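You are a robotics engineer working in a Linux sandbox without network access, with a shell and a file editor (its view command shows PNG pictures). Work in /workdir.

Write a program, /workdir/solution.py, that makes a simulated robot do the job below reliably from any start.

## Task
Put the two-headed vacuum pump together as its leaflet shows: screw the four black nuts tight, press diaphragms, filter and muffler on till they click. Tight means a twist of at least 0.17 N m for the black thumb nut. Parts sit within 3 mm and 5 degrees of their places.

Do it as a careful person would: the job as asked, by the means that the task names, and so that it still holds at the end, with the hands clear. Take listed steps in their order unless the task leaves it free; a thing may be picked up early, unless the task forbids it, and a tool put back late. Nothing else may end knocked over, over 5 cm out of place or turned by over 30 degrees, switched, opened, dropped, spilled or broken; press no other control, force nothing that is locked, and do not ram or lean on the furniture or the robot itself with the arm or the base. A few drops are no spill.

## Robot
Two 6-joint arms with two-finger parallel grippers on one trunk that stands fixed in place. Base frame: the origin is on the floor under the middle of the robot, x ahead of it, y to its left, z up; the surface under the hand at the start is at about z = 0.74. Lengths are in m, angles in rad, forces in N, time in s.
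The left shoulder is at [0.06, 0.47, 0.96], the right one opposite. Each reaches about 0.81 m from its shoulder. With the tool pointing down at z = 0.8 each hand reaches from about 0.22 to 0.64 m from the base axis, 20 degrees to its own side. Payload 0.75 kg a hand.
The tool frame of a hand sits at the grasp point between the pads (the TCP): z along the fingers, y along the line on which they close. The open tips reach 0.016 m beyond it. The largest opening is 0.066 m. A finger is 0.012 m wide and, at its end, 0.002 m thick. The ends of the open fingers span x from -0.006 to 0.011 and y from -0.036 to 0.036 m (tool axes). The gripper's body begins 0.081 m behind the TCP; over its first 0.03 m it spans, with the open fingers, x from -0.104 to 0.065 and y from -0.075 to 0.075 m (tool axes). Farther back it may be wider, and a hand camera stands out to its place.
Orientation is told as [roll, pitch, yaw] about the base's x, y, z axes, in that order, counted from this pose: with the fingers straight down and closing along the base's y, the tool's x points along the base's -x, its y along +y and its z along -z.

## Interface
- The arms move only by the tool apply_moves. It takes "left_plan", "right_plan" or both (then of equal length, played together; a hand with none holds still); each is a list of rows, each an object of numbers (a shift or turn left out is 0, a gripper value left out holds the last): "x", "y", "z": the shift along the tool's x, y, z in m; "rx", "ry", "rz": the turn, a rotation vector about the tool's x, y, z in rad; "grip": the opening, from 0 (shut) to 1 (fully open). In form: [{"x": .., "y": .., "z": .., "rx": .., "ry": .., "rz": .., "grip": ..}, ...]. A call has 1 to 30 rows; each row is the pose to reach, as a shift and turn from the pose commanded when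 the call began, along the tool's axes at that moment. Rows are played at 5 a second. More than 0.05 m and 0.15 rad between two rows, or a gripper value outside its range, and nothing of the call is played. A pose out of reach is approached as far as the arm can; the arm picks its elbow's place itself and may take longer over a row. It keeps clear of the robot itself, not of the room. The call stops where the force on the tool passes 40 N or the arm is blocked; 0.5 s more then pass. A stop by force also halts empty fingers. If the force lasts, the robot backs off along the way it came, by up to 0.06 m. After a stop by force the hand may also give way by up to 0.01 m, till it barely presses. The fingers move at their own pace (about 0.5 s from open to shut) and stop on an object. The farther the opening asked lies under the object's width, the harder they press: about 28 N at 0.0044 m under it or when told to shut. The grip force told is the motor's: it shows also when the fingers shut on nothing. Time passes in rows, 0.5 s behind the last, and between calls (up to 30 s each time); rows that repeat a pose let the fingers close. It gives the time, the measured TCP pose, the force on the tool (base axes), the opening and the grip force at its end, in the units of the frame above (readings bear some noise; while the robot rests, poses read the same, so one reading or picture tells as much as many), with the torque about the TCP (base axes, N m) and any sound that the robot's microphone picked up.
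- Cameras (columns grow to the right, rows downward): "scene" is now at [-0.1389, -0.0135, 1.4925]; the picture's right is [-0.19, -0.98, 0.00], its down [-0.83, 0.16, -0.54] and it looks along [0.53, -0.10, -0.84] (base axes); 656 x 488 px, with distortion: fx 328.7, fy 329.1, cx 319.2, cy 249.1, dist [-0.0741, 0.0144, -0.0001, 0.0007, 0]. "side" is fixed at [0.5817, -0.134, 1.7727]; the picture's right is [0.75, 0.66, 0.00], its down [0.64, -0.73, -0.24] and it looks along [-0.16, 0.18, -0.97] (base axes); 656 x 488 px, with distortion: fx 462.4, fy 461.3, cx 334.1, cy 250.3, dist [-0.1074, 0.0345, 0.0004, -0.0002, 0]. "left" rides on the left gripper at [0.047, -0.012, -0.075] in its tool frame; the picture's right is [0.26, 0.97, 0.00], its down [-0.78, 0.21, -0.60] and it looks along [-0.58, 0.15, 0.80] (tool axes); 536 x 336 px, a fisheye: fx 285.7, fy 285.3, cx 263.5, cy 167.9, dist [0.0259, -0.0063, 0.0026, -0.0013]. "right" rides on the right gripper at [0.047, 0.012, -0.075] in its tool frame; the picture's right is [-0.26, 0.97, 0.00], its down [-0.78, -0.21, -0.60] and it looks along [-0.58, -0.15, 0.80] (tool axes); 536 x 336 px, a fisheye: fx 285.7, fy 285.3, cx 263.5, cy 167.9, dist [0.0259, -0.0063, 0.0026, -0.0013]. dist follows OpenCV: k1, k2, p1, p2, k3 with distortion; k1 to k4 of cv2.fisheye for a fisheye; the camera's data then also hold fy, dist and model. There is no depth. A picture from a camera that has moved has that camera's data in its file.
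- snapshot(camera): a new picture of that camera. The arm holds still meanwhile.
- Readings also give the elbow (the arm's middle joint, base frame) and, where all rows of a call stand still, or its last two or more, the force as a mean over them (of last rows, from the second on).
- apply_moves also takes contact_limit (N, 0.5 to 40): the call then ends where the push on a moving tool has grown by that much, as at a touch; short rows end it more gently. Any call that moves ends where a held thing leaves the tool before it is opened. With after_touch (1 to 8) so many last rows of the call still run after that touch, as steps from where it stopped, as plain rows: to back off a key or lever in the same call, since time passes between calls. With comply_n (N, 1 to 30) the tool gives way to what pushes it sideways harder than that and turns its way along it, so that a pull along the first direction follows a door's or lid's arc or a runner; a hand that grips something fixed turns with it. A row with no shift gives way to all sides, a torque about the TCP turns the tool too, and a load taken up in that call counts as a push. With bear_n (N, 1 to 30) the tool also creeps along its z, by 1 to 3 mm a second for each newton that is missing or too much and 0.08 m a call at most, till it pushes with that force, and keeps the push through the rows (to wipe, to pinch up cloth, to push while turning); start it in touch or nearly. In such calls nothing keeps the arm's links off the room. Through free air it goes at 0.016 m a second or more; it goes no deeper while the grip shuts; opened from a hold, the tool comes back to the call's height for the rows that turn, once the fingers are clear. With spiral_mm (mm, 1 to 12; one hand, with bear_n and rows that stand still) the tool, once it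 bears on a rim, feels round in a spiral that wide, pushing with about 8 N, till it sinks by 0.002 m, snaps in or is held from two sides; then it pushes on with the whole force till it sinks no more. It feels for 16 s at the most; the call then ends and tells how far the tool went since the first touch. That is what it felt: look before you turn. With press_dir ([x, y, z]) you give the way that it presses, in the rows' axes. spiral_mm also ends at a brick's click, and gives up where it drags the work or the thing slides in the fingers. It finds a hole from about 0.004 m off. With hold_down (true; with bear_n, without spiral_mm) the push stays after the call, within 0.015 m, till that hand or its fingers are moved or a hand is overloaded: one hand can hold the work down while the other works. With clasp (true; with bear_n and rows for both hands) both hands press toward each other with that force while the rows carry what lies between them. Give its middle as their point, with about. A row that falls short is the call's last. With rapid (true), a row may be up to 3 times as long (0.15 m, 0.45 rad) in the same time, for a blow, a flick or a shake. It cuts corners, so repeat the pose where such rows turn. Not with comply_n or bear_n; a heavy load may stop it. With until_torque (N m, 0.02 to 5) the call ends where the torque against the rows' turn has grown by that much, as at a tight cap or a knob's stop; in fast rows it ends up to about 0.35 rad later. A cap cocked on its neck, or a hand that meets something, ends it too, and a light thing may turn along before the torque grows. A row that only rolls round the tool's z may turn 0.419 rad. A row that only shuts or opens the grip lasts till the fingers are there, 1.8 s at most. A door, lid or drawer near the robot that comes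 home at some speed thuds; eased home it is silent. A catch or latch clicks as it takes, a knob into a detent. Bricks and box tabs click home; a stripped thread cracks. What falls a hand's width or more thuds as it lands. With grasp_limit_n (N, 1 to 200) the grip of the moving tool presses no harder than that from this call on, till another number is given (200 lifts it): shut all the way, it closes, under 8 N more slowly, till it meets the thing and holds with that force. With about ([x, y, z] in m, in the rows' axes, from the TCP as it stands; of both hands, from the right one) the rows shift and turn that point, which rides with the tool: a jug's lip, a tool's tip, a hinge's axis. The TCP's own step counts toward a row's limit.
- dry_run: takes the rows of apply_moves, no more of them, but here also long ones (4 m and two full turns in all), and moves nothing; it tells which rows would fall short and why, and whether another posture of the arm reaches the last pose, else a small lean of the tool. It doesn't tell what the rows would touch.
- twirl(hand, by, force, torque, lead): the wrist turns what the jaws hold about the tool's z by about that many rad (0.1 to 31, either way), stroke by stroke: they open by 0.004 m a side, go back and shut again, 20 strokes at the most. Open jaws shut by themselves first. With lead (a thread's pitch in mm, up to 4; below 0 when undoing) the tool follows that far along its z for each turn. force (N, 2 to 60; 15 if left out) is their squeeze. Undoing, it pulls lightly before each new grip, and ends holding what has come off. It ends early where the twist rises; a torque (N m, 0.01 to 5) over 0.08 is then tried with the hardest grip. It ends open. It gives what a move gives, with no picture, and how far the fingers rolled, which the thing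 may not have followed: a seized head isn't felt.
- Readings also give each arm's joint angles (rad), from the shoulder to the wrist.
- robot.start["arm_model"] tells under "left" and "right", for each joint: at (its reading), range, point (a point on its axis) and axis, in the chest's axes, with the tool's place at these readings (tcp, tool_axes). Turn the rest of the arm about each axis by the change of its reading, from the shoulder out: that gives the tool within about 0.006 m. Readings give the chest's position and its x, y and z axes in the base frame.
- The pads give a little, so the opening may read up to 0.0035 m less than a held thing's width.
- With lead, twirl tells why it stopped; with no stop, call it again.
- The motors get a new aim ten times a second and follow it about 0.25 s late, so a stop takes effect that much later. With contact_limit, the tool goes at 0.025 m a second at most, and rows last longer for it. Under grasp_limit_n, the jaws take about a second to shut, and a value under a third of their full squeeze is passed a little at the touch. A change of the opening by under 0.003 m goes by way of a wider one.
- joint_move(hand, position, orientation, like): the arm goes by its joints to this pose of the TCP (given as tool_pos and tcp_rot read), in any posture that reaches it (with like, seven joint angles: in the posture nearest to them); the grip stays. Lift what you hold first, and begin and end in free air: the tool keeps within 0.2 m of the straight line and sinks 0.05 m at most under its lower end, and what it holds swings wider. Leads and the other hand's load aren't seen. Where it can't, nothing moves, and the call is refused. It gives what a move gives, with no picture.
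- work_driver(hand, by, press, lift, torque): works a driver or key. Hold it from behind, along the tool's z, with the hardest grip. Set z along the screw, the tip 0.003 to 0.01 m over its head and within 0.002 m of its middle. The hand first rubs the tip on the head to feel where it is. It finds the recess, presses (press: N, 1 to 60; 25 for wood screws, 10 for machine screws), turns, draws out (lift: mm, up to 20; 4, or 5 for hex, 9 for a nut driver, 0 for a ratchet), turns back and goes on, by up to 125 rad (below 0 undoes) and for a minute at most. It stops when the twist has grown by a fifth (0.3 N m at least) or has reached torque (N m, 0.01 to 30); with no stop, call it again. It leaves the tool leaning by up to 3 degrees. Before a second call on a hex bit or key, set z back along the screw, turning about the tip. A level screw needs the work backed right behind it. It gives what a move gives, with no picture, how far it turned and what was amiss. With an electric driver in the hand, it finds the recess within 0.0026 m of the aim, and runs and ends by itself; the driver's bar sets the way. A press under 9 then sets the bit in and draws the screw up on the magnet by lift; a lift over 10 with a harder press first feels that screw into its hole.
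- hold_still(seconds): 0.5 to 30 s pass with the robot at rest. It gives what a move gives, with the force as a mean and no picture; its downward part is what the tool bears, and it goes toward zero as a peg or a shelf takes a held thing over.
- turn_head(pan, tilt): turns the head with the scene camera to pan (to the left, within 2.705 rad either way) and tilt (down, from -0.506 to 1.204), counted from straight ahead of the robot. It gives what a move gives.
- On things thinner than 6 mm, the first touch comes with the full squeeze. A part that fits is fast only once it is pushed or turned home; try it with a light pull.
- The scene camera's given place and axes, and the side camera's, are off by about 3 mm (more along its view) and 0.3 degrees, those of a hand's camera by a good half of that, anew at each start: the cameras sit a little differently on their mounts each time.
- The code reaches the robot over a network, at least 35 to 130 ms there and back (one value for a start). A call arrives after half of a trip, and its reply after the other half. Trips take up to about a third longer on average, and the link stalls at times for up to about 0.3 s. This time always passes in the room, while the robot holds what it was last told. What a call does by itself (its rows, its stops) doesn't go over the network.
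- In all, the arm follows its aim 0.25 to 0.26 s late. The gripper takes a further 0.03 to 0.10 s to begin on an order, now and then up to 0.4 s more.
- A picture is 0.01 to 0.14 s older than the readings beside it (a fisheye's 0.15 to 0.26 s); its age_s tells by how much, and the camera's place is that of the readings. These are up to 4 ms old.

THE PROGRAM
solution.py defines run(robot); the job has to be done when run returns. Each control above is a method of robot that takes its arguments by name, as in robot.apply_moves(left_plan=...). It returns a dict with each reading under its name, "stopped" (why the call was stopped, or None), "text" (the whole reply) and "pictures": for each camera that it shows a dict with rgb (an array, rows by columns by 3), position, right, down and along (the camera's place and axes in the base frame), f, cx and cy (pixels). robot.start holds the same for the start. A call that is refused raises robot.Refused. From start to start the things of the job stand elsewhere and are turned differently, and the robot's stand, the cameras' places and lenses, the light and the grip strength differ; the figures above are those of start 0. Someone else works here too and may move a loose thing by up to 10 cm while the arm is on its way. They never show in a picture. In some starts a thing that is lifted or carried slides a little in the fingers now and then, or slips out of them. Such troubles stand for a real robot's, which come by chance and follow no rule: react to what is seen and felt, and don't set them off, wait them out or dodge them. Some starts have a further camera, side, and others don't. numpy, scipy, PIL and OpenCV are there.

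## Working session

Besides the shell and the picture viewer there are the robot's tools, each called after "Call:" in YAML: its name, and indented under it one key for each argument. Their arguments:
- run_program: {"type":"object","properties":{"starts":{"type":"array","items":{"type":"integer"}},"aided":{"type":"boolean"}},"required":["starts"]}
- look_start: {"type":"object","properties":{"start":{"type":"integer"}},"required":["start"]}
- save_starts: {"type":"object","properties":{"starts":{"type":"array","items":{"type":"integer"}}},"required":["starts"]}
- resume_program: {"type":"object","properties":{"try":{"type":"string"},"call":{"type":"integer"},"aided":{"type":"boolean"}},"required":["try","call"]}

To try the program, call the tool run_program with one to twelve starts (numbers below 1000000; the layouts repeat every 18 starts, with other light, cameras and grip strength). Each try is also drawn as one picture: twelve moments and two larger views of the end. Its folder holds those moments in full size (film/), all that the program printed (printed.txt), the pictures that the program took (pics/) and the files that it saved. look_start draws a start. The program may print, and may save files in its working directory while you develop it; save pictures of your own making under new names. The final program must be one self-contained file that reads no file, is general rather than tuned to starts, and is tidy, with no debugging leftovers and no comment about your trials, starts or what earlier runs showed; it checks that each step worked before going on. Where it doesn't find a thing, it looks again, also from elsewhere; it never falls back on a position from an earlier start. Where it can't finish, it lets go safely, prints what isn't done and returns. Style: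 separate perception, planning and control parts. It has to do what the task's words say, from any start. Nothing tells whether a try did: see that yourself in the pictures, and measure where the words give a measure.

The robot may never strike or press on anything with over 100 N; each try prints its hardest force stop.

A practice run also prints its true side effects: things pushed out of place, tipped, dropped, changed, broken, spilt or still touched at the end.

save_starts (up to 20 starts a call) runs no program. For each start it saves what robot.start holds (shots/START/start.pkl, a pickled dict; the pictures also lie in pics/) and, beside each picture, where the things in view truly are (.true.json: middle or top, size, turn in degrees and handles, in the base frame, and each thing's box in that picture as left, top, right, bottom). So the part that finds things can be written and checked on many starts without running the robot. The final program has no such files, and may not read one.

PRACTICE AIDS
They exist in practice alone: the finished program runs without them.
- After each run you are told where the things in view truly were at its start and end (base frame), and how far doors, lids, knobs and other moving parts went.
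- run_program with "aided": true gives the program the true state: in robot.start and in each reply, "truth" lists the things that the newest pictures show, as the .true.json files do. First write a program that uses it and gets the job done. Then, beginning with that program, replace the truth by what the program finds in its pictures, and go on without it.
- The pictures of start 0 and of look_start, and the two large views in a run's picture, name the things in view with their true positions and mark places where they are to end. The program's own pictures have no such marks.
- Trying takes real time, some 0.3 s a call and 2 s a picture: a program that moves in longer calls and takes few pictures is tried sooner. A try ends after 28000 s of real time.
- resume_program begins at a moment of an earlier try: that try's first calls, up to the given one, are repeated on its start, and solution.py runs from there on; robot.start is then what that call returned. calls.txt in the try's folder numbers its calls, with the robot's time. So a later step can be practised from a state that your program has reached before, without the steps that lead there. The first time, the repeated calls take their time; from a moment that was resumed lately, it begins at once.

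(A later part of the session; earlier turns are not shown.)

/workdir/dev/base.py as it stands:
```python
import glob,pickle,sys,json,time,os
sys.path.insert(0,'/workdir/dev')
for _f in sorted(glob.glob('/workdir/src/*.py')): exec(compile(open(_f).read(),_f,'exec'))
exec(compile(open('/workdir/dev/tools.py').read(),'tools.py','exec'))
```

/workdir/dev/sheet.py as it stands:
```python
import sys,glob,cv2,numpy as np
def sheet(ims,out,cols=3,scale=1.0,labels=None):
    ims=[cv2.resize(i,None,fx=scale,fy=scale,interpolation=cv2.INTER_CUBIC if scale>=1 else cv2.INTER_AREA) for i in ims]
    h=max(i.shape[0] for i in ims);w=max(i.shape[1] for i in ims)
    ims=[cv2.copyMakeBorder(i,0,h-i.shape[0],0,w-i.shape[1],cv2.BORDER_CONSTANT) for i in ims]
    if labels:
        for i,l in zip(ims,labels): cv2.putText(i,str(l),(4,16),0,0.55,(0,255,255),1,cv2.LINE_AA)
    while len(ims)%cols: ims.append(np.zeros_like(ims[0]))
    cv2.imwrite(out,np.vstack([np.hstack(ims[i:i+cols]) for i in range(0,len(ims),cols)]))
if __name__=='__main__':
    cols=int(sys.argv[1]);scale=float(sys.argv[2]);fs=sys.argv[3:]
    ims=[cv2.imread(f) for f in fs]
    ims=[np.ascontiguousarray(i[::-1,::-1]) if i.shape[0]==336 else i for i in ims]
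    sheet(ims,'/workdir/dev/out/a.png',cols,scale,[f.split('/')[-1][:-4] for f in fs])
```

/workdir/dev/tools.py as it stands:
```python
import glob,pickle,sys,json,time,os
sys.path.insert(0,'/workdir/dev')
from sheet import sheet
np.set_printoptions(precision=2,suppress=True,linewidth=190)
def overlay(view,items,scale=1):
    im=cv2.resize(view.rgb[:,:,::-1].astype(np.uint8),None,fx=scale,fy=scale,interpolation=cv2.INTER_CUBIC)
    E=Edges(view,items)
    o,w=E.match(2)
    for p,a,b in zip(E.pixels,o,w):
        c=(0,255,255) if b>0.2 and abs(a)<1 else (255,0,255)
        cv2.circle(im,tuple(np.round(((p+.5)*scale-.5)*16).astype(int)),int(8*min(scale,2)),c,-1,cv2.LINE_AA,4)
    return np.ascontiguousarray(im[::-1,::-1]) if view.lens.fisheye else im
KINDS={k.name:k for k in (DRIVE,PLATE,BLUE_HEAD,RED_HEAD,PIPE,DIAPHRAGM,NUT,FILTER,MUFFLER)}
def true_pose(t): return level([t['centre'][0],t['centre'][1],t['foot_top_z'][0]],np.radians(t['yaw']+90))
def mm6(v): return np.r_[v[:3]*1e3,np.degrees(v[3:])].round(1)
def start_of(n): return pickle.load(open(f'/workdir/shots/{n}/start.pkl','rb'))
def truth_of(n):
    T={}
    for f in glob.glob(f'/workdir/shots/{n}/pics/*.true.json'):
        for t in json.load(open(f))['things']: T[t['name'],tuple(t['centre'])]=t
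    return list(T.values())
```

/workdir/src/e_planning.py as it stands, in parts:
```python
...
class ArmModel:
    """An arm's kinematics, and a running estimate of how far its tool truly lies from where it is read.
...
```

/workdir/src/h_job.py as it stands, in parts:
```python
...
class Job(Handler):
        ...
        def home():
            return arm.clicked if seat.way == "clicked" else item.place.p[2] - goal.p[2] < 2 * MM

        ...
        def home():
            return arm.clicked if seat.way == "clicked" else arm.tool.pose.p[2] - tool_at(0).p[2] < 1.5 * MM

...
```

Call:
run_program:
  starts: [12,1]
  aided: true

```text
start 12: the program ran to its end; ended at 709 s after 387 calls; force stops 0; side effects: none; picture: runs/020_start12/film.png
truly, at the start (base frame, m): valve plate middle [0.542, 0.153, 0.745], turned -100.0 degrees; blue pump head middle [0.507, -0.283, 0.752], turned -98.0 degrees; valve plate middle [0.519, -0.201, 0.745], turned -86.0 degrees; red pump head middle [0.57, 0.243, 0.752], turned -81.0 degrees; link pipe middle [0.443, -0.04, 0.753], turned -88.0 degrees; pump diaphragm middle [0.64, 0.161, 0.747], turned -94.0 degrees; black thumb nut middle [0.341, -0.016, 0.747], turned -115.0 degrees; black thumb nut middle [0.439, 0.068, 0.747], turned -93.0 degrees; pump diaphragm middle [0.67, -0.189, 0.747], turned -82.0 degrees; black thumb nut middle [0.395, -0.126, 0.747], turned -60.0 degrees; black thumb nut middle [0.306, -0.064, 0.747], turned -64.0 degrees; inlet filter middle [0.606, -0.307, 0.76], turned -122.0 degrees; exhaust muffler middle [0.664, 0.254, 0.755], turned -76.0 degrees; pump drive middle [0.54, -0.025, 0.79], turned -90.0 degrees
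truly, at the end (base frame, m): valve plate middle [0.542, 0.043, 0.811], turned -91.0 degrees; blue pump head middle [0.542, 0.043, 0.828], turned -91.0 degrees; valve plate middle [0.54, -0.095, 0.811], turned -91.0 degrees; red pump head middle [0.539, -0.095, 0.828], turned -91.0 degrees; link pipe middle [0.443, -0.04, 0.753], turned -88.0 degrees; pump diaphragm middle [0.541, 0.044, 0.808], turned -87.0 degrees; black thumb nut middle [0.341, -0.016, 0.747], turned -115.0 degrees; black thumb nut middle [0.581, 0.043, 0.835], turned -174.0 degrees; pump diaphragm middle [0.54, -0.096, 0.808], turned -37.0 degrees; black thumb nut middle [0.395, -0.126, 0.747], turned -60.0 degrees; black thumb nut middle [0.306, -0.064, 0.747], turned -64.0 degrees; inlet filter middle [0.606, -0.307, 0.76], turned -122.0 degrees; exhaust muffler middle [0.664, 0.254, 0.755], turned -76.0 degrees; ejector silencer middle [0.43, -0.575, 0.754], turned -90.0 degrees; cup stem middle [0.56, -0.445, 0.769], turned 90.0 degrees; cup stem middle [0.56, -0.485, 0.769], turned 90.0 degrees
8.] yaw -80 tilt 0 h15
  stroke c366 l 57 tilt40 g0 w22.6 sq31.0 twist -0.34 miss [-0.1  1.3 -2.1] (0.828, -172.0, 0)
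 look v0367 t659.1 l jump [-0.   0.   0.   0.   0.  -0.1] plat41:0.6 nut41:1.0 | grip  at [ 40.3  70.4  87.1  -0.    0.2 -24.1] TRUE [39. 70. 88.] yaw -81 tilt 0 h15
  stroke c368 l 57 tilt40 g0 w22.6 sq30.9 twist -0.27 miss [ 0.3  0.1 -0.7] (0.828, -172.0, 0)
 look v0369 t664.5 l jump [-0.   0.1  0.2 -0.   0.  -0. ] driv91:0.7 plat39:0.5 nut37:0.9 | grip  at [ 40.3  70.4  87.1  -0.    0.2 -24.1] TRUE [39. 70. 88.] yaw -81 tilt 0 h15
  stroke c370 l 57 tilt40 g0 w22.6 sq31.3 twist -0.27 miss [-0.   1.1 -1.8] (0.828, -172.0, 0)
 look v0371 t669.7 l jump [ 0. -0. -0.  0.  0. -0.] plat40:0.5 nut40:0.9 | grip  at [ 40.3  70.4  87.1  -0.    0.2 -24.1] TRUE [39. 70. 88.] yaw -81 tilt 0 h15
  stroke c372 l 57 tilt40 g0 w22.6 sq30.5 twist -0.28 miss [ 0.1  0.6 -1.2] (0.828, -173.0, 0)
 look v0373 t675.0 l jump [-0.   0.  -0.2 -0.   0.   0. ] driv90:0.7 plat39:0.5 nut37:0.9 | grip  at [ 40.3  70.4  87.2  -0.    0.2 -24.1] TRUE [39. 70. 88.] yaw -82 tilt 0 h15
  stroke c374 l 57 tilt40 g0 w22.6 sq30.6 twist -0.18 miss [ 0.2  0.2 -0.9] (0.828, -173.0, 0)
 look v0375 t680.3 l jump [-0.   0.  -0.1  0.  -0.  -0. ] plat39:0.6 nut37:0.9 | grip  at [ 40.3  70.4  87.1  -0.    0.2 -24.1] TRUE [39. 70. 88.] yaw -82 tilt 0 h15
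  stroke c376 l 57 tilt40 g0 w22.5 sq31.1 twist -0.29 miss [ 0.4  0.4 -1.4] (0.828, -173.0, 0)
 look v0377 t686.6 l jump [ 0.  -0.   0.1 -0.  -0.  -0. ] driv89:0.7 plat39:0.5 nut37:0.9 | grip  at [ 40.3  70.4  87.1  -0.    0.2 -24.1] TRUE [39. 70. 88.] yaw -82 tilt 0 h15
  stroke c378 l 57 tilt40 g0 w22.6 sq30.6 twist -0.39 miss [-0.2  1.3 -1.8] (0.828, -174.0, 0)
 look v0379 t692.8 l jump [ 0.   0.   0.1 -0.   0.   0. ] plat41:0.5 nut40:0.9 | grip  at [ 40.3  70.4  87.1  -0.    0.2 -24.1] TRUE [39. 70. 88.] yaw -83 tilt 0 h15
  stroke c380 l 57 tilt40 g0 w22.6 sq30.8 twist -0.16 miss [-0.   1.3 -2.2] (0.828, -174.0, 0)
 look v0383 t701.5 l jump [-0.1  0.3  0.1 -0.2  0.  -0.1] plat51:0.7 nut57:1.0 | grip  at [ 40.3  70.4  86.5  -0.    0.2 -24.1] TRUE [39. 70. 88.] yaw -83 tilt 0 h15
Stopped: the far left nut does not get tight.
 look v0386 t704.0 l jump [-0.2  0.1  0.1 -0.1 -0.1 -0.1] plat35:0.4 nut49:1.0 | grip  at [ 40.3  70.4  86.3  -0.    0.2 -24.1] TRUE [39. 70. 88.] yaw -83 tilt 0 h15
Not done: far left nut, near left nut, far right nut, near right nut, link pipe, inlet filter, exhaust muffler.
END calls 387 t 708.6 cpu 54.21945153

start 1: the program ran to its end; ended at 184 s after 142 calls; force stops 0; side effects: none; picture: runs/020_start1/film.png
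truly, at the start (base frame, m): valve plate middle [0.532, 0.132, 0.745], turned -92.0 degrees; blue pump head middle [0.51, -0.309, 0.752], turned -103.0 degrees; valve plate middle [0.535, -0.211, 0.745], turned -70.0 degrees; red pump head middle [0.534, 0.237, 0.752], turned -82.0 degrees; link pipe middle [0.405, -0.034, 0.753], turned -84.0 degrees; pump diaphragm middle [0.668, 0.112, 0.747], turned -74.0 degrees; black thumb nut middle [0.366, 0.068, 0.747], turned -98.0 degrees; black thumb nut middle [0.439, 0.155, 0.747], turned -99.0 degrees; pump diaphragm middle [0.65, -0.146, 0.747], turned -109.0 degrees; black thumb nut middle [0.353, -0.056, 0.747], turned -96.0 degrees; black thumb nut middle [0.325, -0.123, 0.747], turned -89.0 degrees; inlet filter middle [0.616, -0.333, 0.76], turned -118.0 degrees; exhaust muffler middle [0.625, 0.212, 0.755], turned -84.0 degrees; pump drive middle [0.54, -0.025, 0.79], turned -90.0 degrees
truly, at the end (base frame, m): valve plate middle [0.33, 0.139, 0.745], turned -89.0 degrees; blue pump head middle [0.51, -0.309, 0.752], turned -103.0 degrees; valve plate middle [0.539, -0.095, 0.811], turned -90.0 degrees; red pump head middle [0.534, 0.237, 0.752], turned -82.0 degrees; link pipe middle [0.405, -0.034, 0.753], turned -84.0 degrees; pump diaphragm middle [0.54, 0.045, 0.808], turned -113.0 degrees; black thumb nut middle [0.366, 0.068, 0.747], turned -98.0 degrees; black thumb nut middle [0.439, 0.155, 0.747], turned -99.0 degrees; pump diaphragm middle [0.54, -0.095, 0.808], turned -85.0 degrees; black thumb nut middle [0.353, -0.056, 0.747], turned -96.0 degrees; black thumb nut middle [0.325, -0.123, 0.747], turned -89.0 degrees; inlet filter middle [0.616, -0.333, 0.76], turned -118.0 degrees;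 exhaust muffler middle [0.625, 0.212, 0.755], turned -84.0 degrees; ejector silencer middle [0.43, -0.575, 0.754], turned -90.0 degrees; cup stem middle [0.56, -0.445, 0.769], turned 90.0 degrees; cup stem middle [0.56, -0.485, 0.769], turned 90.0 degrees
v0087 t115.9 r jump [ 0.   0.1  0.2  0.   0.  -0. ] plat295:0.8 diap65:0.3 | grip [ 6.4 -0.1 24.6] at [ -0.9 -71.3  98.5  -0.1   0.5  -0.2] TRUE [ -1. -70.  98.] yaw 0 tilt 0 h10
    settle c90 False [  0.8 -70.5 104.2] F [ 4.  4. -5.]
    press c92 3 [ -1.  -71.7  90. ] F [4. 3. 5.]
    press c94 1.5 [ -0.8 -71.3  66.5] F [-18. -15.   4.]
 look v0097 t127.2 r jump [ 0.2  0.8 -0.6 -0.1 -0.2  0.1] plat238:1.0 diap55:0.3 | grip  at [ -0.2 -70.8  66.4  -0.1   0.1   0.2] TRUE [ -1. -70.  66.] yaw 0 tilt 0 h10
== CHECKPOINT 97 t127.2 cpu12 wall203 secure right valve plate
== CHECKPOINT 97 t127.2 cpu16 wall207 left valve plate: valve plate from [537. 129.] L cost 20 tilt 8 hold 2 to [340. 140. 740.]
 look v0102 t140.6 l jump [ 0.5  0.5 -0.1  0.2 -0.   0.1] 
 look v0104 t142.1 l jump [-0.   0.5  0.  -0.  -0.  -0. ] 
 look v0107 t144.4 l jump [ 0.   0.2 -0.1 -0.  -0.  -0. ] driv40:0.5
 look v0110 t147.0 l jump [-0.1 -0.  -0.3 -0.1 -0.  -0. ] driv47:0.6 plat179:1.0 | grip [  5.5 -18.7  19.6] at [-11.2 159.5   8.7   1.1  -1.1 178.1] TRUE [-10. 157.   8.] yaw -2 tilt 1 h11
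 look v0114 t151.7 l jump [-0.3  0.7 -0.1  0.1 -0.  -0. ] plat179:1.0 | grip [  5.4 -18.7  19.8] at [-206.4  166.6   14.    -0.    -0.3  180. ] TRUE [-206.  167.   13.] yaw 0 tilt 0 h10
    press c116 0.0 [-204.6  165.4    0.5] F [-1.  2.  6.]
 look v0119 t158.1 l jump [ 0.1 -0.2 -1.1 -0.1 -0.1  0. ] 
== CHECKPOINT 119 t158.1 cpu18 wall247 left valve plate: valve plate from [341. 138.] L cost 6 tilt 28 hold 0 to [545.  42. 806.]
 look v0123 t161.7 l jump [ 0.2  0.7 -0.2  0.3 -0.1  0.2] diap26:0.6
 look v0125 t163.3 l jump [-0.3  0.2 -0.   0.   0.  -0. ] 
 look v0128 t165.7 l jump [-0.1  0.3 -0.2  0.1 -0.   0. ] diap37:0.6
 look v0133 t170.6 l jump [-0.1 -0.3 -0.  -0.   0.  -0.1] plat319:1.0 | grip [ 6.3  0.2 20. ] at [-204.2  166.3   14.3   -0.6   -0.4 -179.9] TRUE [-203.  166.   13.] yaw 0 tilt 0 h11
   ! call 134 t=172.9 stopped in row 5 (left hand): the held thing left the tool; the commanded pose is now the measured one ['stopped in row 5 (left hand): the held thing left the tool; the commanded pose is now the measured one']
left valve plate: the hand was stopped on its way; trying again
Stopped: the valve plate slipped out of the fingers.
 look v0140 t178.8 l jump [-0.2  0.3  0.   0.1  0.  -0.1] diap28:0.7
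Not done: left valve plate, red head, blue head, far left nut, near left nut, far right nut, near right nut, link pipe, inlet filter, exhaust muffler.
END calls 142 t 183.8 cpu 18.983784571
```

```bash
cd /workdir; grep -v "^ look" runs/020_start12/printed.txt | cut -c1-200 | head -150
```

```text
 overlook v0007 [(' drive', 537.0, -21.0), (' plate', 516.0, -195.0), (' plate', 538.0, 157.0), ('p head', 505.0, -276.0), ('p head', 565.0, 246.0), ('k pipe', 441.0, -35.0), ('phragm', 634.0, 164.0),
== CHECKPOINT 7 t8.9 cpu4 wall14 left diaphragm: pump diaphragm from [634. 164.] L cost 6 tilt 20 hold 0 to [537.  50. 802.]
    settle c30 True [ 0.5 70.1 72.4] F [ 2. -2.  5.]
    press c32 3 [ 0.5 69.5 68.1] F [ 3. -4. 10.]
   ! call 33 t=51.4 None ['heard: snap']
    feel_round c33 0.0015 [-0.9 70.6 61.6] F [ 7. -8.  6.]
    press c34 1.5 [-0.8 70.5 61.5] F [ 14. -15.   6.]
== CHECKPOINT 37 t55.1 cpu8 wall92 secure left diaphragm
== CHECKPOINT 37 t55.1 cpu9 wall93 right diaphragm: pump diaphragm from [ 667. -183.] R cost 7 tilt 28 hold 0 to [537. -91. 802.]
    settle c65 True [  0.4 -70.3  71. ] F [11.  7. -7.]
    press c67 3 [  0.7 -69.9  67.5] F [-8. -5.  9.]
   ! call 68 t=102.8 None ['heard: snap']
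    feel_round c68 0.0015 [ -0.3 -71.4  61.2] F [11.  6.  6.]
    press c69 1.5 [ -0.3 -71.4  61.2] F [3. 1. 3.]
== CHECKPOINT 72 t107.1 cpu12 wall173 secure right diaphragm
== CHECKPOINT 72 t107.1 cpu13 wall173 right valve plate: valve plate from [ 516. -196.] R cost 3 tilt 16 hold 0 to [537. -91. 806.]
    settle c91 True [ -0.1 -70.  102. ] F [18. 15. -3.]
    press c93 3 [ -0.7 -71.3  92.9] F [ 2.  0. -6.]
    press c95 1.5 [ -0.4 -71.5  65.9] F [-20. -18.   6.]
== CHECKPOINT 98 t137.8 cpu15 wall220 secure right valve plate
== CHECKPOINT 98 t137.8 cpu15 wall220 left valve plate: valve plate from [537. 158.] L cost 5 tilt 24 hold 0 to [536.  50. 806.]
    settle c120 False [ -0.4  69.1 102.6] F [ 22. -22.  -2.]
    press c122 3 [  0.5  67.9 100.7] F [-6.  5.  8.]
    feel_round c123 0.0015 [-1.9 71.9 86.8] F [ 11. -12.   2.]
    press c125 1.5 [-0.4 69.9 66.3] F [-21.  24.   6.]
== CHECKPOINT 128 t178.8 cpu18 wall291 secure left valve plate
== CHECKPOINT 128 t178.8 cpu21 wall294 red head: red pump head from [565. 249.] L cost 10 tilt 8 hold 0 to [340.  60. 740.]
    press c145 0.0 [-197.6   79.5    0.6] F [-5.  7.  8.]
== CHECKPOINT 148 t204.0 cpu22 wall331 red head: red pump head from [339.  59.] R cost 3 tilt 16 hold 0 to [536. -91. 816.]
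    settle c169 False [ -0.6 -70.7 100.4] F [14. 13. -6.]
    press c171 3 [ -0.4 -70.4  95.1] F [11.  9. -5.]
    press c173 1.5 [ -0.3 -70.2  76.3] F [-14. -13.   4.]
== CHECKPOINT 176 t240.7 cpu25 wall393 secure red head
== CHECKPOINT 176 t240.7 cpu30 wall398 blue head: blue pump head from [ 505. -279.] R cost 13 tilt 8 hold 0 to [340.  60. 740.]
    press c195 0.0 [-195.7   81.9    0.9] F [-14. -26.   4.]
== CHECKPOINT 198 t273.4 cpu32 wall446 blue head: blue pump head from [341.  61.] L cost 6 tilt 28 hold 0 to [536.  49. 816.]
    settle c219 False [ -0.7  70.2 102.9] F [-6.  8. -7.]
    press c221 3 [ -0.2  69.8 100. ] F [-6.  7. -4.]
    feel_round c222 0.0015 [ -2.3  70.  100.3] F [ 11. -14.   1.]
    feel_round c223 0.003 [-2.3 72.4 97.8] F [-11.  12.  -2.]
    press c224 0 [ -1.2  71.5 100.3] F [-6.  6. -3.]
    settle c231 False [ -0.2  69.6 103.2] F [ 6. -7. -7.]
    press c233 3 [-2.  71.7 89.9] F [ 8. -7.  3.]
    press c235 1.5 [-1.5 71.5 76.4] F [-19.  20.   3.]
== CHECKPOINT 238 t331.9 cpu35 wall559 secure blue head
== CHECKPOINT 238 t331.9 cpu36 wall560 far left nut: black thumb nut from [435.  72.] L cost 5 tilt 28 hold 0 to [576.  50. 828.]
    settle c256 True [ 40.3  70.3 102.3] F [ 6. -6.  5.]
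    press c258 3 [40.3 70.6 95.3] F [-2.  0.  1.]
    press c259 1.5 [40.3 70.6 95.3] F [-4.  3. -1.]
== CHECKPOINT 262 t358.2 cpu37 wall606 screw far left nut
  stroke c273 l 96 tilt40 g22 w23.4 sq8.1 twist 0.11 miss [-0.4 -0.8 -0.6] (0.834, 152.0, 0)
  stroke c275 l 96 tilt40 g22 w22.7 sq8.0 twist 0.03 miss [-0.   0.1 -1.4] (0.833, 49.0, 0)
  stroke c276 l 96 tilt40 g22 w22.7 sq7.6 twist 0.07 miss [ 0.  -0.1 -0.8] (0.833, -40.0, 0)
  stroke c277 l 96 tilt40 g22 w23.0 sq6.3 twist 0.01 miss [ 0.1 -0.9  0.3] (0.833, -131.0, 0)
  stroke c278 l 96 tilt40 g22 w23.0 sq5.9 twist 0.04 miss [0.1 0.8 0.4] (0.833, 139.0, 0)
  stroke c279 l 96 tilt40 g22 w23.0 sq6.4 twist 0.05 miss [ 0.1 -0.1 -1.2] (0.832, 49.0, 0)
  stroke c281 l 96 tilt40 g22 w23.0 sq6.5 twist 0.03 miss [ 0.2  1.1 -0.4] (0.832, -41.0, 0)
  stroke c282 l 96 tilt40 g22 w23.0 sq6.6 twist 0.10 miss [ 0.1  0.7 -0.5] (0.832, -131.0, 0)
  stroke c283 l 96 tilt40 g22 w23.0 sq5.9 twist -0.01 miss [ 0.   0.8 -0.8] (0.832, 138.0, 0)
  stroke c284 l 96 tilt40 g22 w23.0 sq6.3 twist 0.09 miss [ 0.1  1.3 -0.4] (0.831, 49.0, 0)
  stroke c285 l 96 tilt40 g22 w23.0 sq6.0 twist 0.08 miss [-0.   0.7  1. ] (0.831, -41.0, 0)
  stroke c287 l 96 tilt40 g22 w23.0 sq6.8 twist 0.03 miss [ 0.3  0.9 -0.2] (0.831, -131.0, 0)
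  stroke c288 l 96 tilt40 g22 w23.0 sq6.3 twist 0.05 miss [ 0.3  0.5 -0.4] (0.831, 139.0, 0)
  stroke c289 l 96 tilt40 g22 w23.0 sq5.7 twist 0.03 miss [ 0.1 -0.5 -0.5] (0.83, 49.0, 0)
  stroke c290 l 96 tilt40 g22 w23.0 sq6.1 twist 0.03 miss [ 0.2 -0.7  0.1] (0.83, -42.0, 0)
  stroke c291 l 96 tilt40 g22 w23.0 sq5.8 twist 0.02 miss [-0.2  1.3 -0.5] (0.83, -131.0, 0)
  stroke c293 l 96 tilt40 g22 w23.0 sq6.2 twist 0.02 miss [0.6 1.5 0.9] (0.83, 138.0, 0)
  stroke c294 l 96 tilt40 g22 w23.0 sq6.1 twist -0.01 miss [0.5 1.1 0.4] (0.829, 49.0, 0)
  stroke c295 l 96 tilt40 g22 w22.9 sq6.1 twist 0.08 miss [ 0.3  1.6 -0.9] (0.829, -40.0, 0)
  stroke c296 l 96 tilt40 g22 w23.2 sq6.6 twist -0.05 miss [ 0.3  1.6 -0.9] (0.829, -131.0, 0)
  stroke c297 l 96 tilt40 g22 w22.9 sq5.5 twist 0.07 miss [0.3 0.4 0.9] (0.829, 139.0, 0)
  stroke c299 l 96 tilt40 g22 w22.9 sq6.2 twist 0.04 miss [ 0.4  1.8 -1.2] (0.828, 49.0, 0)
  stroke c300 l 96 tilt40 g22 w22.9 sq6.2 twist 0.07 miss [ 0.3  1.  -0.4] (0.828, -41.0, 0)
  stroke c301 l 96 tilt40 g22 w23.5 sq7.6 twist -0.09 miss [ 0.2  1.  -0.3] (0.828, -126.0, 0)
  stroke c302 l 96 tilt40 g22 w23.5 sq7.4 twist -0.13 miss [0.3 0.8 2.2] (0.828, -130.0, 0)
  stroke c304 l 57 tilt40 g0 w22.3 sq30.8 twist -0.26 miss [ 0.4  0.4 -0.5] (0.828, -160.0, 0)
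  stroke c306 l 57 tilt40 g0 w22.3 sq31.3 twist -0.22 miss [ 0.1  0.4 -1.6] (0.828, -160.0, 0)
  stroke c308 l 57 tilt40 g0 w22.3 sq30.8 twist -0.23 miss [ 0.3  0.2 -1.6] (0.828, -161.0, 0)
  stroke c310 l 57 tilt40 g0 w22.3 sq31.0 twist -0.27 miss [ 0.   0.8 -1.8] (0.828, -161.0, 0)
  stroke c312 l 57 tilt40 g0 w22.3 sq31.0 twist -0.25 miss [-0.3  0.8 -3.3] (0.828, -161.0, 0)
  stroke c314 l 57 tilt40 g0 w22.3 sq31.4 twist -0.18 miss [-0.5  2.1 -3.7] (0.828, -161.0, 0)
  stroke c316 l 57 tilt40 g0 w22.3 sq31.2 twist -0.19 miss [-0.1  1.2 -1.7] (0.828, -161.0, 0)
  stroke c318 l 57 tilt40 g0 w22.3 sq31.3 twist -0.21 miss [-0.4  1.6 -2.3] (0.828, -161.0, 0)
  stroke c320 l 57 tilt40 g0 w22.3 sq30.8 twist -0.39 miss [ 0.3 -0.5 -1.3] (0.828, -162.0, 0)
  stroke c322 l 57 tilt40 g0 w22.6 sq31.1 twist -0.24 miss [ 0.3  1.  -2.2] (0.828, -162.0, 0)
  stroke c324 l 57 tilt40 g0 w22.6 sq31.6 twist -0.20 miss [ 0.1  1.2 -1.6] (0.828, -162.0, 0)
  stroke c326 l 57 tilt40 g0 w22.8 sq31.7 twist -0.27 miss [ 0.1  0.6 -1.5] (0.828, -163.0, 0)
  stroke c328 l 57 tilt40 g0 w22.8 sq31.0 twist -0.22 miss [-0.1  1.3 -2.2] (0.828, -163.0, 0)
  stroke c330 l 57 tilt40 g0 w22.8 sq31.0 twist -0.26 miss [ 0.   0.8 -0.9] (0.828, -164.0, 0)
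  stroke c332 l 57 tilt40 g0 w22.8 sq31.1 twist -0.16 miss [-0.2  1.5 -2.1] (0.828, -164.0, 0)
  stroke c334 l 57 tilt40 g0 w22.7 sq30.7 twist -0.19 miss [-0.1  1.4 -1.9] (0.828, -164.0, 0)
  stroke c336 l 57 tilt40 g0 w22.7 sq31.2 twist -0.28 miss [ 0.2  0.2 -0.7] (0.828, -165.0, 0)
  stroke c338 l 57 tilt40 g0 w22.7 sq30.9 twist -0.23 miss [ 0.1  0.8 -1.2] (0.828, -165.0, 0)
  stroke c340 l 57 tilt40 g0 w22.7 sq30.8 twist -0.21 miss [-0.1  1.3 -1.9] (0.828, -166.0, 0)
  stroke c342 l 57 tilt40 g0 w22.6 sq31.2 twist -0.27 miss [-0.5  2.1 -2.9] (0.828, -166.0, 0)
  stroke c344 l 57 tilt40 g0 w22.6 sq31.2 twist -0.28 miss [ 0.1  0.7 -2.5] (0.828, -167.0, 0)
  stroke c346 l 57 tilt40 g0 w22.5 sq31.0 twist -0.30 miss [-0.5  2.2 -0.4] (0.828, -167.0, 0)
  stroke c348 l 57 tilt40 g0 w22.4 sq31.2 twist -0.36 miss [-0.2  0.7 -1.7] (0.828, -168.0, 0)
  stroke c350 l 57 tilt40 g0 w22.4 sq30.4 twist -0.34 miss [-0.1  1.1 -3. ] (0.828, -168.0, 0)
  stroke c352 l 57 tilt40 g0 w22.4 sq31.2 twist -0.36 miss [-0.   1.2 -2. ] (0.828, -169.0, 0)
  stroke c354 l 57 tilt40 g0 w22.4 sq30.7 twist -0.44 miss [ 0.1  0.2 -1.8] (0.828, -169.0, 0)
  stroke c356 l 57 tilt40 g0 w22.6 sq30.8 twist -0.31 miss [ 0.3 -0.1 -1.9] (0.828, -170.0, 0)
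  stroke c358 l 57 tilt40 g0 w22.6 sq31.2 twist -0.33 miss [-0.2  2.  -2.1] (0.828, -170.0, 0)
  stroke c360 l 57 tilt40 g0 w22.6 sq31.5 twist -0.39 miss [ 0.   0.5 -0.5] (0.828, -171.0, 0)
  stroke c362 l 57 tilt40 g0 w22.6 sq30.8 twist -0.26 miss [-0.4  1.8 -1.3] (0.828, -171.0, 0)
  stroke c364 l 57 tilt40 g0 w22.6 sq30.7 twist -0.39 miss [ 0.6 -0.4 -0.6] (0.828, -171.0, 0)
  stroke c366 l 57 tilt40 g0 w22.6 sq31.0 twist -0.34 miss [-0.1  1.3 -2.1] (0.828, -172.0, 0)
  stroke c368 l 57 tilt40 g0 w22.6 sq30.9 twist -0.27 miss [ 0.3  0.1 -0.7] (0.828, -172.0, 0)
  stroke c370 l 57 tilt40 g0 w22.6 sq31.3 twist -0.27 miss [-0.   1.1 -1.8] (0.828, -172.0, 0)
  stroke c372 l 57 tilt40 g0 w22.6 sq30.5 twist -0.28 miss [ 0.1  0.6 -1.2] (0.828, -173.0, 0)
  stroke c374 l 57 tilt40 g0 w22.6 sq30.6 twist -0.18 miss [ 0.2  0.2 -0.9] (0.828, -173.0, 0)
  stroke c376 l 57 tilt40 g0 w22.5 sq31.1 twist -0.29 miss [ 0.4  0.4 -1.4] (0.828, -173.0, 0)
  stroke c378 l 57 tilt40 g0 w22.6 sq30.6 twist -0.39 miss [-0.2  1.3 -1.8] (0.828, -174.0, 0)
  stroke c380 l 57 tilt40 g0 w22.6 sq30.8 twist -0.16 miss [-0.   1.3 -2.2] (0.828, -174.0, 0)
Stopped: the far left nut does not get tight.
Not done: far left nut, near left nut, far right nut, near right nut, link pipe, inlet filter, exhaust muffler.
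END calls 387 t 708.6 cpu 54.21945153
```

```bash
cd /workdir; cut -c1-250 runs/020_start1/printed.txt | head -80; ls runs/020_start1
```

```text
 overlook v0007 [(' drive', 545.0, -28.0), (' plate', 539.0, -213.0), (' plate', 537.0, 129.0), ('p head', 513.0, -311.0), ('p head', 540.0, 233.0), ('k pipe', 409.0, -37.0), ('phragm', 671.0, 108.0), ('filter', 621.0, -337.0), ('uffler', 630.0, 208.
== CHECKPOINT 7 t8.6 cpu4 wall13 left diaphragm: pump diaphragm from [671. 108.] L cost 11 tilt 40 hold 0 to [545.  42. 802.]
 look v0009 t16.5 l jump [ 7.2  2.5  0.   2.4  0.8 -1.2] 
 look v0011 t19.5 l jump [-0.6 -1.1 -1.3 -0.3 -0.  -0.1]  | NEW pump diaphragm [ 654.4  -148.29]
 look v0013 t23.8 l jump [-0.3 -0.7  0.  -0.   0.2  0.1] 
 look v0016 t28.3 l jump [ 1.3 -0.9  0.2 -0.2 -0.  -0.1] 
 look v0018 t29.9 l jump [ 0.2 -0.1  0.1 -0.1  0.  -0. ] 
 look v0020 t31.3 l jump [ 0.2 -0.2  1.  -0.1  0.  -0. ] 
 look v0024 t34.7 l jump [-0.1  0.2 -0.2  0.1  0.  -0. ] diap79:0.7 | grip [10.2  0.  20.5] at [125.5 141.1  11.1   0.5   0.6   3.3] TRUE [127. 138.   9.] yaw 16 tilt 1 h16
 look v0028 t40.2 l jump [-0.5  0.2 -0.6  0.1  0.1  0.1] diap68:0.8 | grip [10.  -0.2 20.4] at [ -0.5  72.3  81.5   0.1   0.3 -35.1] TRUE [ 0. 71. 81.] yaw -23 tilt 0 h14
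 look v0030 t41.9 l jump [0.2 0.3 0.1 0.  0.  0.1] diap75:0.7 | grip [10.  -0.2 20.4] at [ -0.3  70.4  69.9   0.1   0.  -35. ] TRUE [ 1. 68. 69.] yaw -23 tilt 1 h15
    settle c30 True [-0.3 70.4 69.9] F [2. 0. 4.]
    press c32 3 [ 0.7 69.6 69.9] F [0. 0. 9.]
   ! call 33 t=51.0 None ['heard: snap']
    feel_round c33 0.0015 [-0.5 72.6 62. ] F [ 2. -2.  6.]
    press c34 1.5 [-0.5 72.5 61.9] F [-0. -0.  4.]
 look v0037 t54.9 l jump [-0.2 -0.6 -0.3 -0.1 -0.1 -0. ] diap102:0.8 | grip  at [ -0.7  71.9  62.6  -1.7  -1.  -35. ] TRUE [ 0. 70. 61.] yaw -23 tilt 0 h15
== CHECKPOINT 37 t54.9 cpu7 wall90 secure left diaphragm
== CHECKPOINT 37 t54.9 cpu8 wall91 right diaphragm: pump diaphragm from [ 654. -147.] R cost 8 tilt 32 hold 0 to [545. -98. 802.]
 look v0041 t64.9 r jump [ 9.  -4.5 -1.3 -5.  -1.5  4.7] diap52:0.3 nut36:0.3 diap43:0.2
 look v0043 t67.8 r jump [ 1.  -0.1 -0.7 -0.2 -0.2  0. ] 
 look v0045 t71.7 r jump [-0.8 -0.1 -0.7 -0.2  0.   0.1] diap51:0.4
 look v0048 t75.4 r jump [ 1.3  0.7  0.5 -0.2 -0.3  0.1] 
 look v0050 t77.1 r jump [ 0.2 -0.1  0.2 -0.  -0.  -0. ] 
 look v0053 t79.4 r jump [-0.  -0.   0.1  0.   0.  -0. ] diap106:0.7
 look v0056 t81.9 r jump [-0.1  0.  -0.8  0.  -0.3 -0. ] diap79:0.7 | grip [ 9.8 -0.  22.9] at [ 109.9 -121.6   12.9   -0.4   -0.   121.3] TRUE [ 110. -120.   13.] yaw -19 tilt 0 h15
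 look v0060 t87.0 r jump [-0.1  0.2 -0.7  0.3  0.   0.1] diap69:0.9 | grip [ 9.8  0.  22.7] at [ -0.3 -69.9  81.4   0.1  -0.8 145. ] TRUE [  0. -69.  81.] yaw 5 tilt 0 h15
 look v0062 t88.5 r jump [-0.1 -0.1 -0.2 -0.2  0.  -0.1] diap78:0.9 | grip [ 9.8  0.  22.6] at [ -0.3 -71.   70.7  -0.1   0.3 145.1] TRUE [  0. -70.  70.] yaw 5 tilt 1 h16
    settle c63 True [ -0.2 -70.2  70.7] F [-13.  -8.   3.]
    press c65 3 [ -0.3 -71.5  63.4] F [-4. -0.  4.]
   ! call 66 t=93.4 None ['heard: snap']
    press c67 1.5 [ -0.2 -70.7  61.1] F [ 4.  0. 10.]
 look v0070 t97.1 r jump [-0.2  0.4 -0.5  0.   0.1  0.1] diap116:0.8 | grip  at [ -0.1 -71.1  62.1  -0.2  -1.1 145. ] TRUE [  0. -70.  61.] yaw 5 tilt 0 h15
== CHECKPOINT 70 t97.1 cpu11 wall157 secure right diaphragm
== CHECKPOINT 70 t97.1 cpu11 wall158 right valve plate: valve plate from [ 538. -213.] R cost 2 tilt 12 hold 0 to [545. -97. 806.]
 look v0073 t101.6 r jump [-0.2 -1.1  0.4 -0.2 -0.1 -0.1] 
 look v0075 t103.3 r jump [ 0.1 -0.4  0.3  0.  -0.   0. ] driv71:0.6
 look v0078 t105.6 r jump [ 0.  -0.3 -0.1 -0.  -0.   0. ] driv39:0.6
 look v0082 t110.1 r jump [ 0.  -0.1 -0.2  0.   0.   0. ] plat305:0.9 | grip [ 5.1 -0.1 18.4] at [  -6.7 -190.9   11.    -0.     0.6   20. ] TRUE [  -6. -187.   10.] yaw 20 tilt 1 h11
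 look v0085 t114.1 r jump [-0.1  1.9  1.5  0.1  0.  -0. ] plat307:0.9 diap65:0.4 | grip [ 6.3 -0.1 24.6] at [  0.2 -69.3 108.6   0.1  -0.4  -0.3] TRUE [  0. -68. 107.] yaw 0 tilt 1 h11
 look v0087 t115.9 r jump [ 0.   0.1  0.2  0.   0.  -0. ] plat295:0.8 diap65:0.3 | grip [ 6.4 -0.1 24.6] at [ -0.9 -71.3  98.5  -0.1   0.5  -0.2] TRUE [ -1. -70.  98.] yaw 0 tilt 0 h10
    settle c90 False [  0.8 -70.5 104.2] F [ 4.  4. -5.]
    press c92 3 [ -1.  -71.7  90. ] F [4. 3. 5.]
    press c94 1.5 [ -0.8 -71.3  66.5] F [-18. -15.   4.]
 look v0097 t127.2 r jump [ 0.2  0.8 -0.6 -0.1 -0.2  0.1] plat238:1.0 diap55:0.3 | grip  at [ -0.2 -70.8  66.4  -0.1   0.1   0.2] TRUE [ -1. -70.  66.] yaw 0 tilt 0 h10
== CHECKPOINT 97 t127.2 cpu12 wall203 secure right valve plate
== CHECKPOINT 97 t127.2 cpu16 wall207 left valve plate: valve plate from [537. 129.] L cost 20 tilt 8 hold 2 to [340. 140. 740.]
 look v0102 t140.6 l jump [ 0.5  0.5 -0.1  0.2 -0.   0.1] 
 look v0104 t142.1 l jump [-0.   0.5  0.  -0.  -0.  -0. ] 
 look v0107 t144.4 l jump [ 0.   0.2 -0.1 -0.  -0.  -0. ] driv40:0.5
 look v0110 t147.0 l jump [-0.1 -0.  -0.3 -0.1 -0.  -0. ] driv47:0.6 plat179:1.0 | grip [  5.5 -18.7  19.6] at [-11.2 159.5   8.7   1.1  -1.1 178.1] TRUE [-10. 157.   8.] yaw -2 tilt 1 h11
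 look v0114 t151.7 l jump [-0.3  0.7 -0.1  0.1 -0.  -0. ] plat179:1.0 | grip [  5.4 -18.7  19.8] at [-206.4  166.6   14.    -0.    -0.3  180. ] TRUE [-206.  167.   13.] yaw 0 tilt 0 h10
    press c116 0.0 [-204.6  165.4    0.5] F [-1.  2.  6.]
 look v0119 t158.1 l jump [ 0.1 -0.2 -1.1 -0.1 -0.1  0. ] 
== CHECKPOINT 119 t158.1 cpu18 wall247 left valve plate: valve plate from [341. 138.] L cost 6 tilt 28 hold 0 to [545.  42. 806.]
 look v0123 t161.7 l jump [ 0.2  0.7 -0.2  0.3 -0.1  0.2] diap26:0.6
 look v0125 t163.3 l jump [-0.3  0.2 -0.   0.   0.  -0. ] 
 look v0128 t165.7 l jump [-0.1  0.3 -0.2  0.1 -0.   0. ] diap37:0.6
 look v0133 t170.6 l jump [-0.1 -0.3 -0.  -0.   0.  -0.1] plat319:1.0 | grip [ 6.3  0.2 20. ] at [-204.2  166.3   14.3   -0.6   -0.4 -179.9] TRUE [-203.  166.   13.] yaw 0 tilt 0 h11
   ! call 134 t=172.9 stopped in row 5 (left hand): the held thing left the tool; the commanded pose is now the measured one ['stopped in row 5 (left hand): the held thing left the tool; the commanded pose is now the measured one']
left valve plate: the hand was stopped on its way; trying again
Stopped: the valve plate slipped out of the fingers.
 look v0140 t178.8 l jump [-0.2  0.3  0.   0.1  0.  -0.1] diap28:0.7
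Not done: left valve plate, red head, blue head, far left nut, near left nut, far right nut, near right nut, link pipe, inlet filter, exhaust muffler.
END calls 142 t 183.8 cpu 18.983784571
calls.txt
ck0007.pkl
ck0037.pkl
ck0070.pkl
ck0097.pkl
ck0119.pkl
film
film.png
pics
printed.txt
solution.py
v0007.jpg
v0009.jpg
v0011.jpg
v0013.jpg
v0016.jpg
v0018.jpg
v0020.jpg
v0024.jpg
v0028.jpg
v0030.jpg
v0037.jpg
v0041.jpg
v0043.jpg
v0045.jpg
v0048.jpg
v0050.jpg
v0053.jpg
v0056.jpg
v0060.jpg
v0062.jpg
v0070.jpg
v0073.jpg
v0075.jpg
v0078.jpg
v0082.jpg
v0085.jpg
v0087.jpg
v0097.jpg
v0102.jpg
v0104.jpg
v0107.jpg
v0110.jpg
v0114.jpg
v0119.jpg
v0123.jpg
v0125.jpg
v0128.jpg
v0133.jpg
v0140.jpg
```

```bash
cd /workdir; python3 - <<'EOF'
exec(open('/workdir/dev/base.py').read())
S=start_of(1)
for s in ('left','right'):
    m=ArmModel(S,s); print(m.axes.round(2), m.home.R[:,2])
EOF
tail -n 12 runs/020_start1/calls.txt | cut -c1-300; ls runs/020_start1/film runs/020_start1/pics | head -30; python3 dev/sheet.py 2 1 runs/020_start1/v0133.jpg runs/020_start1/v0140.jpg runs/020_start12/v0383.jpg runs/020_start12/v0303.jpg
```

```text
[[ 0.    0.   -1.  ]
 [ 0.45  0.89  0.  ]
 [ 0.45  0.89  0.  ]
 [-0.88  0.45  0.16]
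 [ 0.45  0.89  0.  ]
 [ 0.01 -0.    1.  ]] [-0.01  0.   -1.  ]
[[ 0.    0.    1.  ]
 [-0.88  0.47  0.  ]
 [-0.88  0.47  0.  ]
 [ 0.46  0.86  0.22]
 [-0.88  0.47  0.  ]
 [-0.01 -0.01 -1.  ]] [-0.01 -0.01 -1.  ]
131 169.3 s apply_moves
132 170.6 s apply_moves
133 170.7 s snapshot
134 172.9 s apply_moves
135 174.3 s apply_moves
136 175.1 s joint_move
137 176.0 s apply_moves
138 177.2 s apply_moves
139 178.8 s apply_moves
140 178.8 s snapshot
141 180.8 s apply_moves
142 183.8 s apply_moves
runs/020_start1/film:
00_0s.png
01_9s.png
02_30s.png
03_42s.png
04_65s.png
05_77s.png
06_96s.png
07_107s.png
08_127s.png
09_144s.png
10_169s.png
11_184s.png

runs/020_start1/pics:
000_left.json
000_left.png
000_right.json
000_right.png
000_scene.json
000_scene.png
000_side.json
000_side.png
008_scene.json
008_scene.png
011_left.json
011_left.png
013_left.json
013_left.png
016_left.json
```

View /workdir/dev/out/a.png

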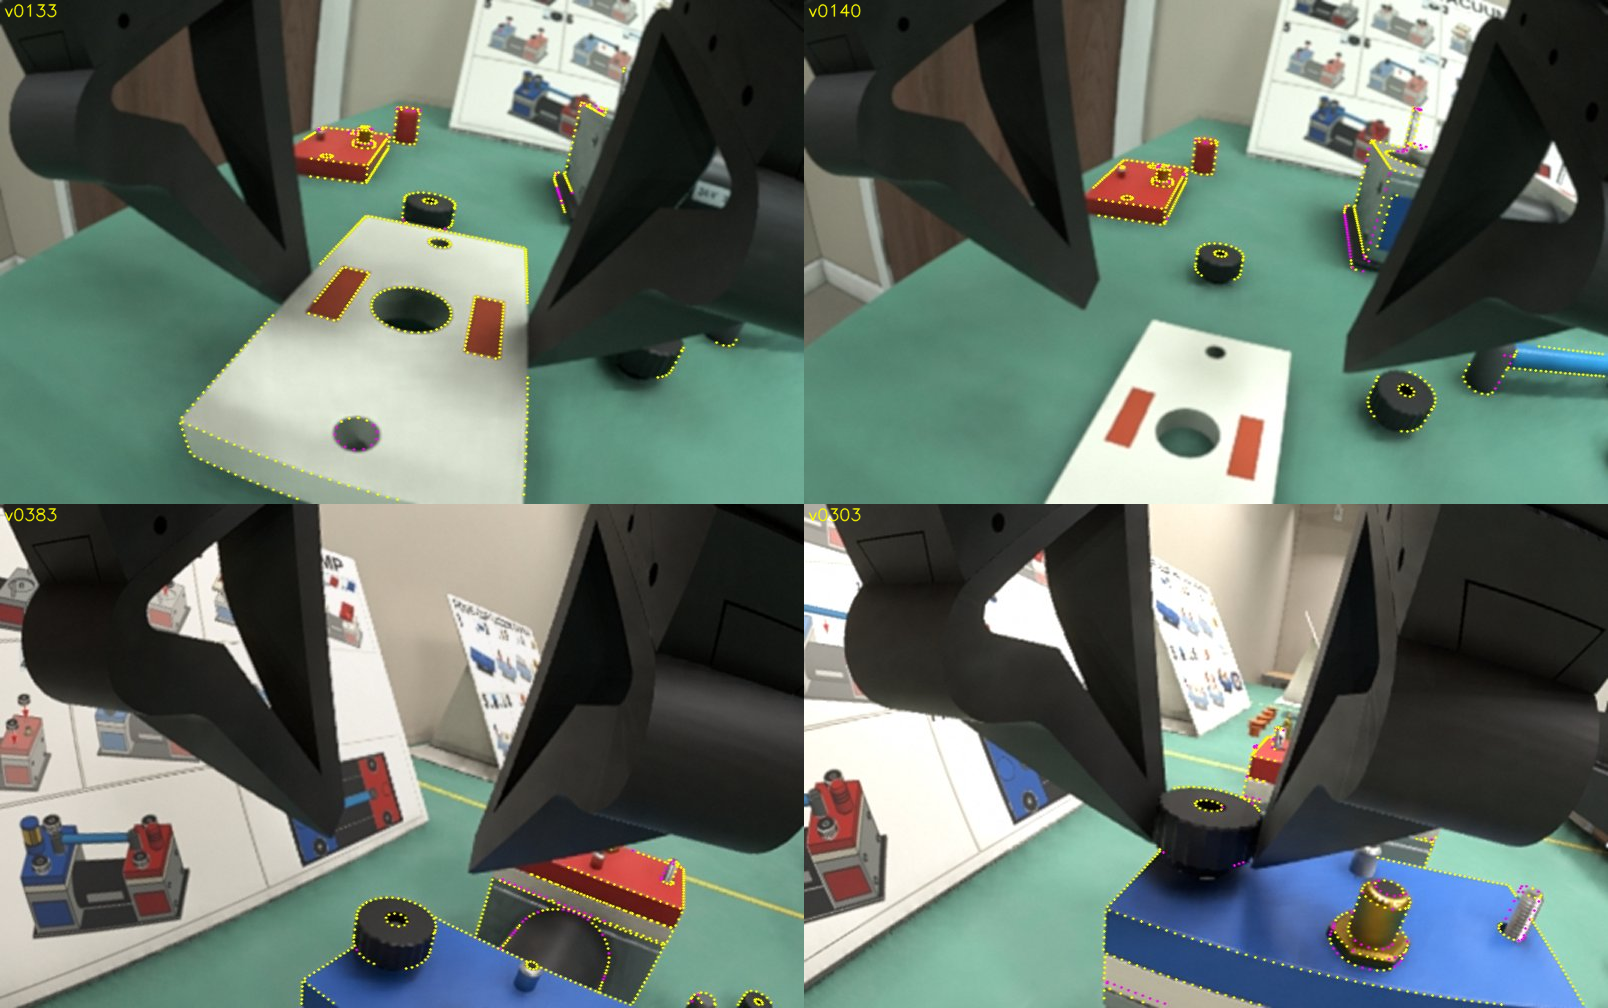

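```bash
cd /workdir; for r in runs/01[2-9]_* runs/020*; do echo "== $r"; grep -E "CHECKPOINT|\| grip \[" $r/printed.txt | sed -E 's/.*CHECKPOINT [0-9]+ (t[0-9.]+) .* wall[0-9]+ ([a-z ]+):.*/\n\1 \2:/; s/.*look (v[0-9]+) .*\| grip \[ *([-0-9.]+) +([-0-9.]+) +([-0-9.]+) *\].*/\2,\4/' | grep -v CHECKPOINT | tr '\n' ' ' | sed 's/  t/\nt/g' | cut -c1-170; echo; done
```

```text
== runs/012_start12

== runs/012_start6

== runs/013_start1

== runs/013_start12

== runs/014_start1
10.8,21.4 10.8,21.3 10.8,21.3 10.9,20.9 11.2,20.7 11.3,20.7 11.6,20.6 12.2,20.3 12.1,20.4 12.1,20.4 12.5,20.3 12.7,19.9 13.,19.1 12.1,22.1 12.1,22.1 12.1,22.1 12.1,22.1 1

== runs/014_start12
9.,22.3 9.,22.4 9.,22.3 9.,22.2 

== runs/015_start1

== runs/016_start1
8.9,20.8 9.,21. 

== runs/017_start1
7.4,20.7 7.5,20.9 7.5,20.9 7.6,21. 7.6,21.1 7.7,21.2 7.7,21.2 7.8,21.3 7.8,21.3 7.9,21.4 7.9,21.5 8.,21.6 8.,21.6 8.1,21.8 8.1,21.8 8.2,21.9 8.3,22. 8.4,22.1 8.4,22.2 8.6

== runs/018_start1
 t361.9 far right nut: 6.8,20.4 7.,21.1 7.,21.1 

== runs/019_start1
 t361.9 near right nut: 5.7,20.8 5.7,20.9 5.7,21.
t587.5 link pipe: 11.2,24.2 11.5,23.6 11.6,23.5 11.6,23.5 11.4,23.2
t651.9 inlet filter: 20.5,32.9 20.5,33.1 20.5,33.1
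t681.9 exhaust muffler: 6.8,29.1 6.8,29.6
t714.2 exhaust muffler: 5.6,28.4 5.9,29.7 5.8,29.8 5.7,30. 5.7,30. 

== runs/020_start1
 t8.6 left diaphragm: 10.2,20.5 10.,20.4 10.,20.4
t54.9 right diaphragm: 9.8,22.9 9.8,22.7 9.8,22.6
t97.1 right valve plate: 5.1,18.4 6.3,24.6 6.4,24.6
t127.2 left valve plate: 5.5,19.6 5.4,19.8
t158.1 left valve plate: 6.3,20. 

== runs/020_start12
 t8.9 left diaphragm: 7.3,21.6 7.3,21.6 7.2,21.7
t55.1 right diaphragm: 9.4,22.9 9.4,23. 9.4,23.
t107.1 right valve plate: 6.,19.2 5.8,19.4 5.8,19.5
t137.8 left valve plate: 7.,19.5 7.1,19.4 7.,19.5
t178.8 red head: 5.1,18.3 5.,18.3
t204.0 red head: 4.7,18.5 4.8,18.5 4.8,18.4
t240.7 blue head: 5.4,20.7 5.3,20.9
t273.4 blue head: 7.4,20.1 7.4,20.2 7.3,20.2 7.3,20.2 7.3,20.2
t331.9 far left nut: 7.6,21.2 7.8,21.7 7.8,21.8 
```

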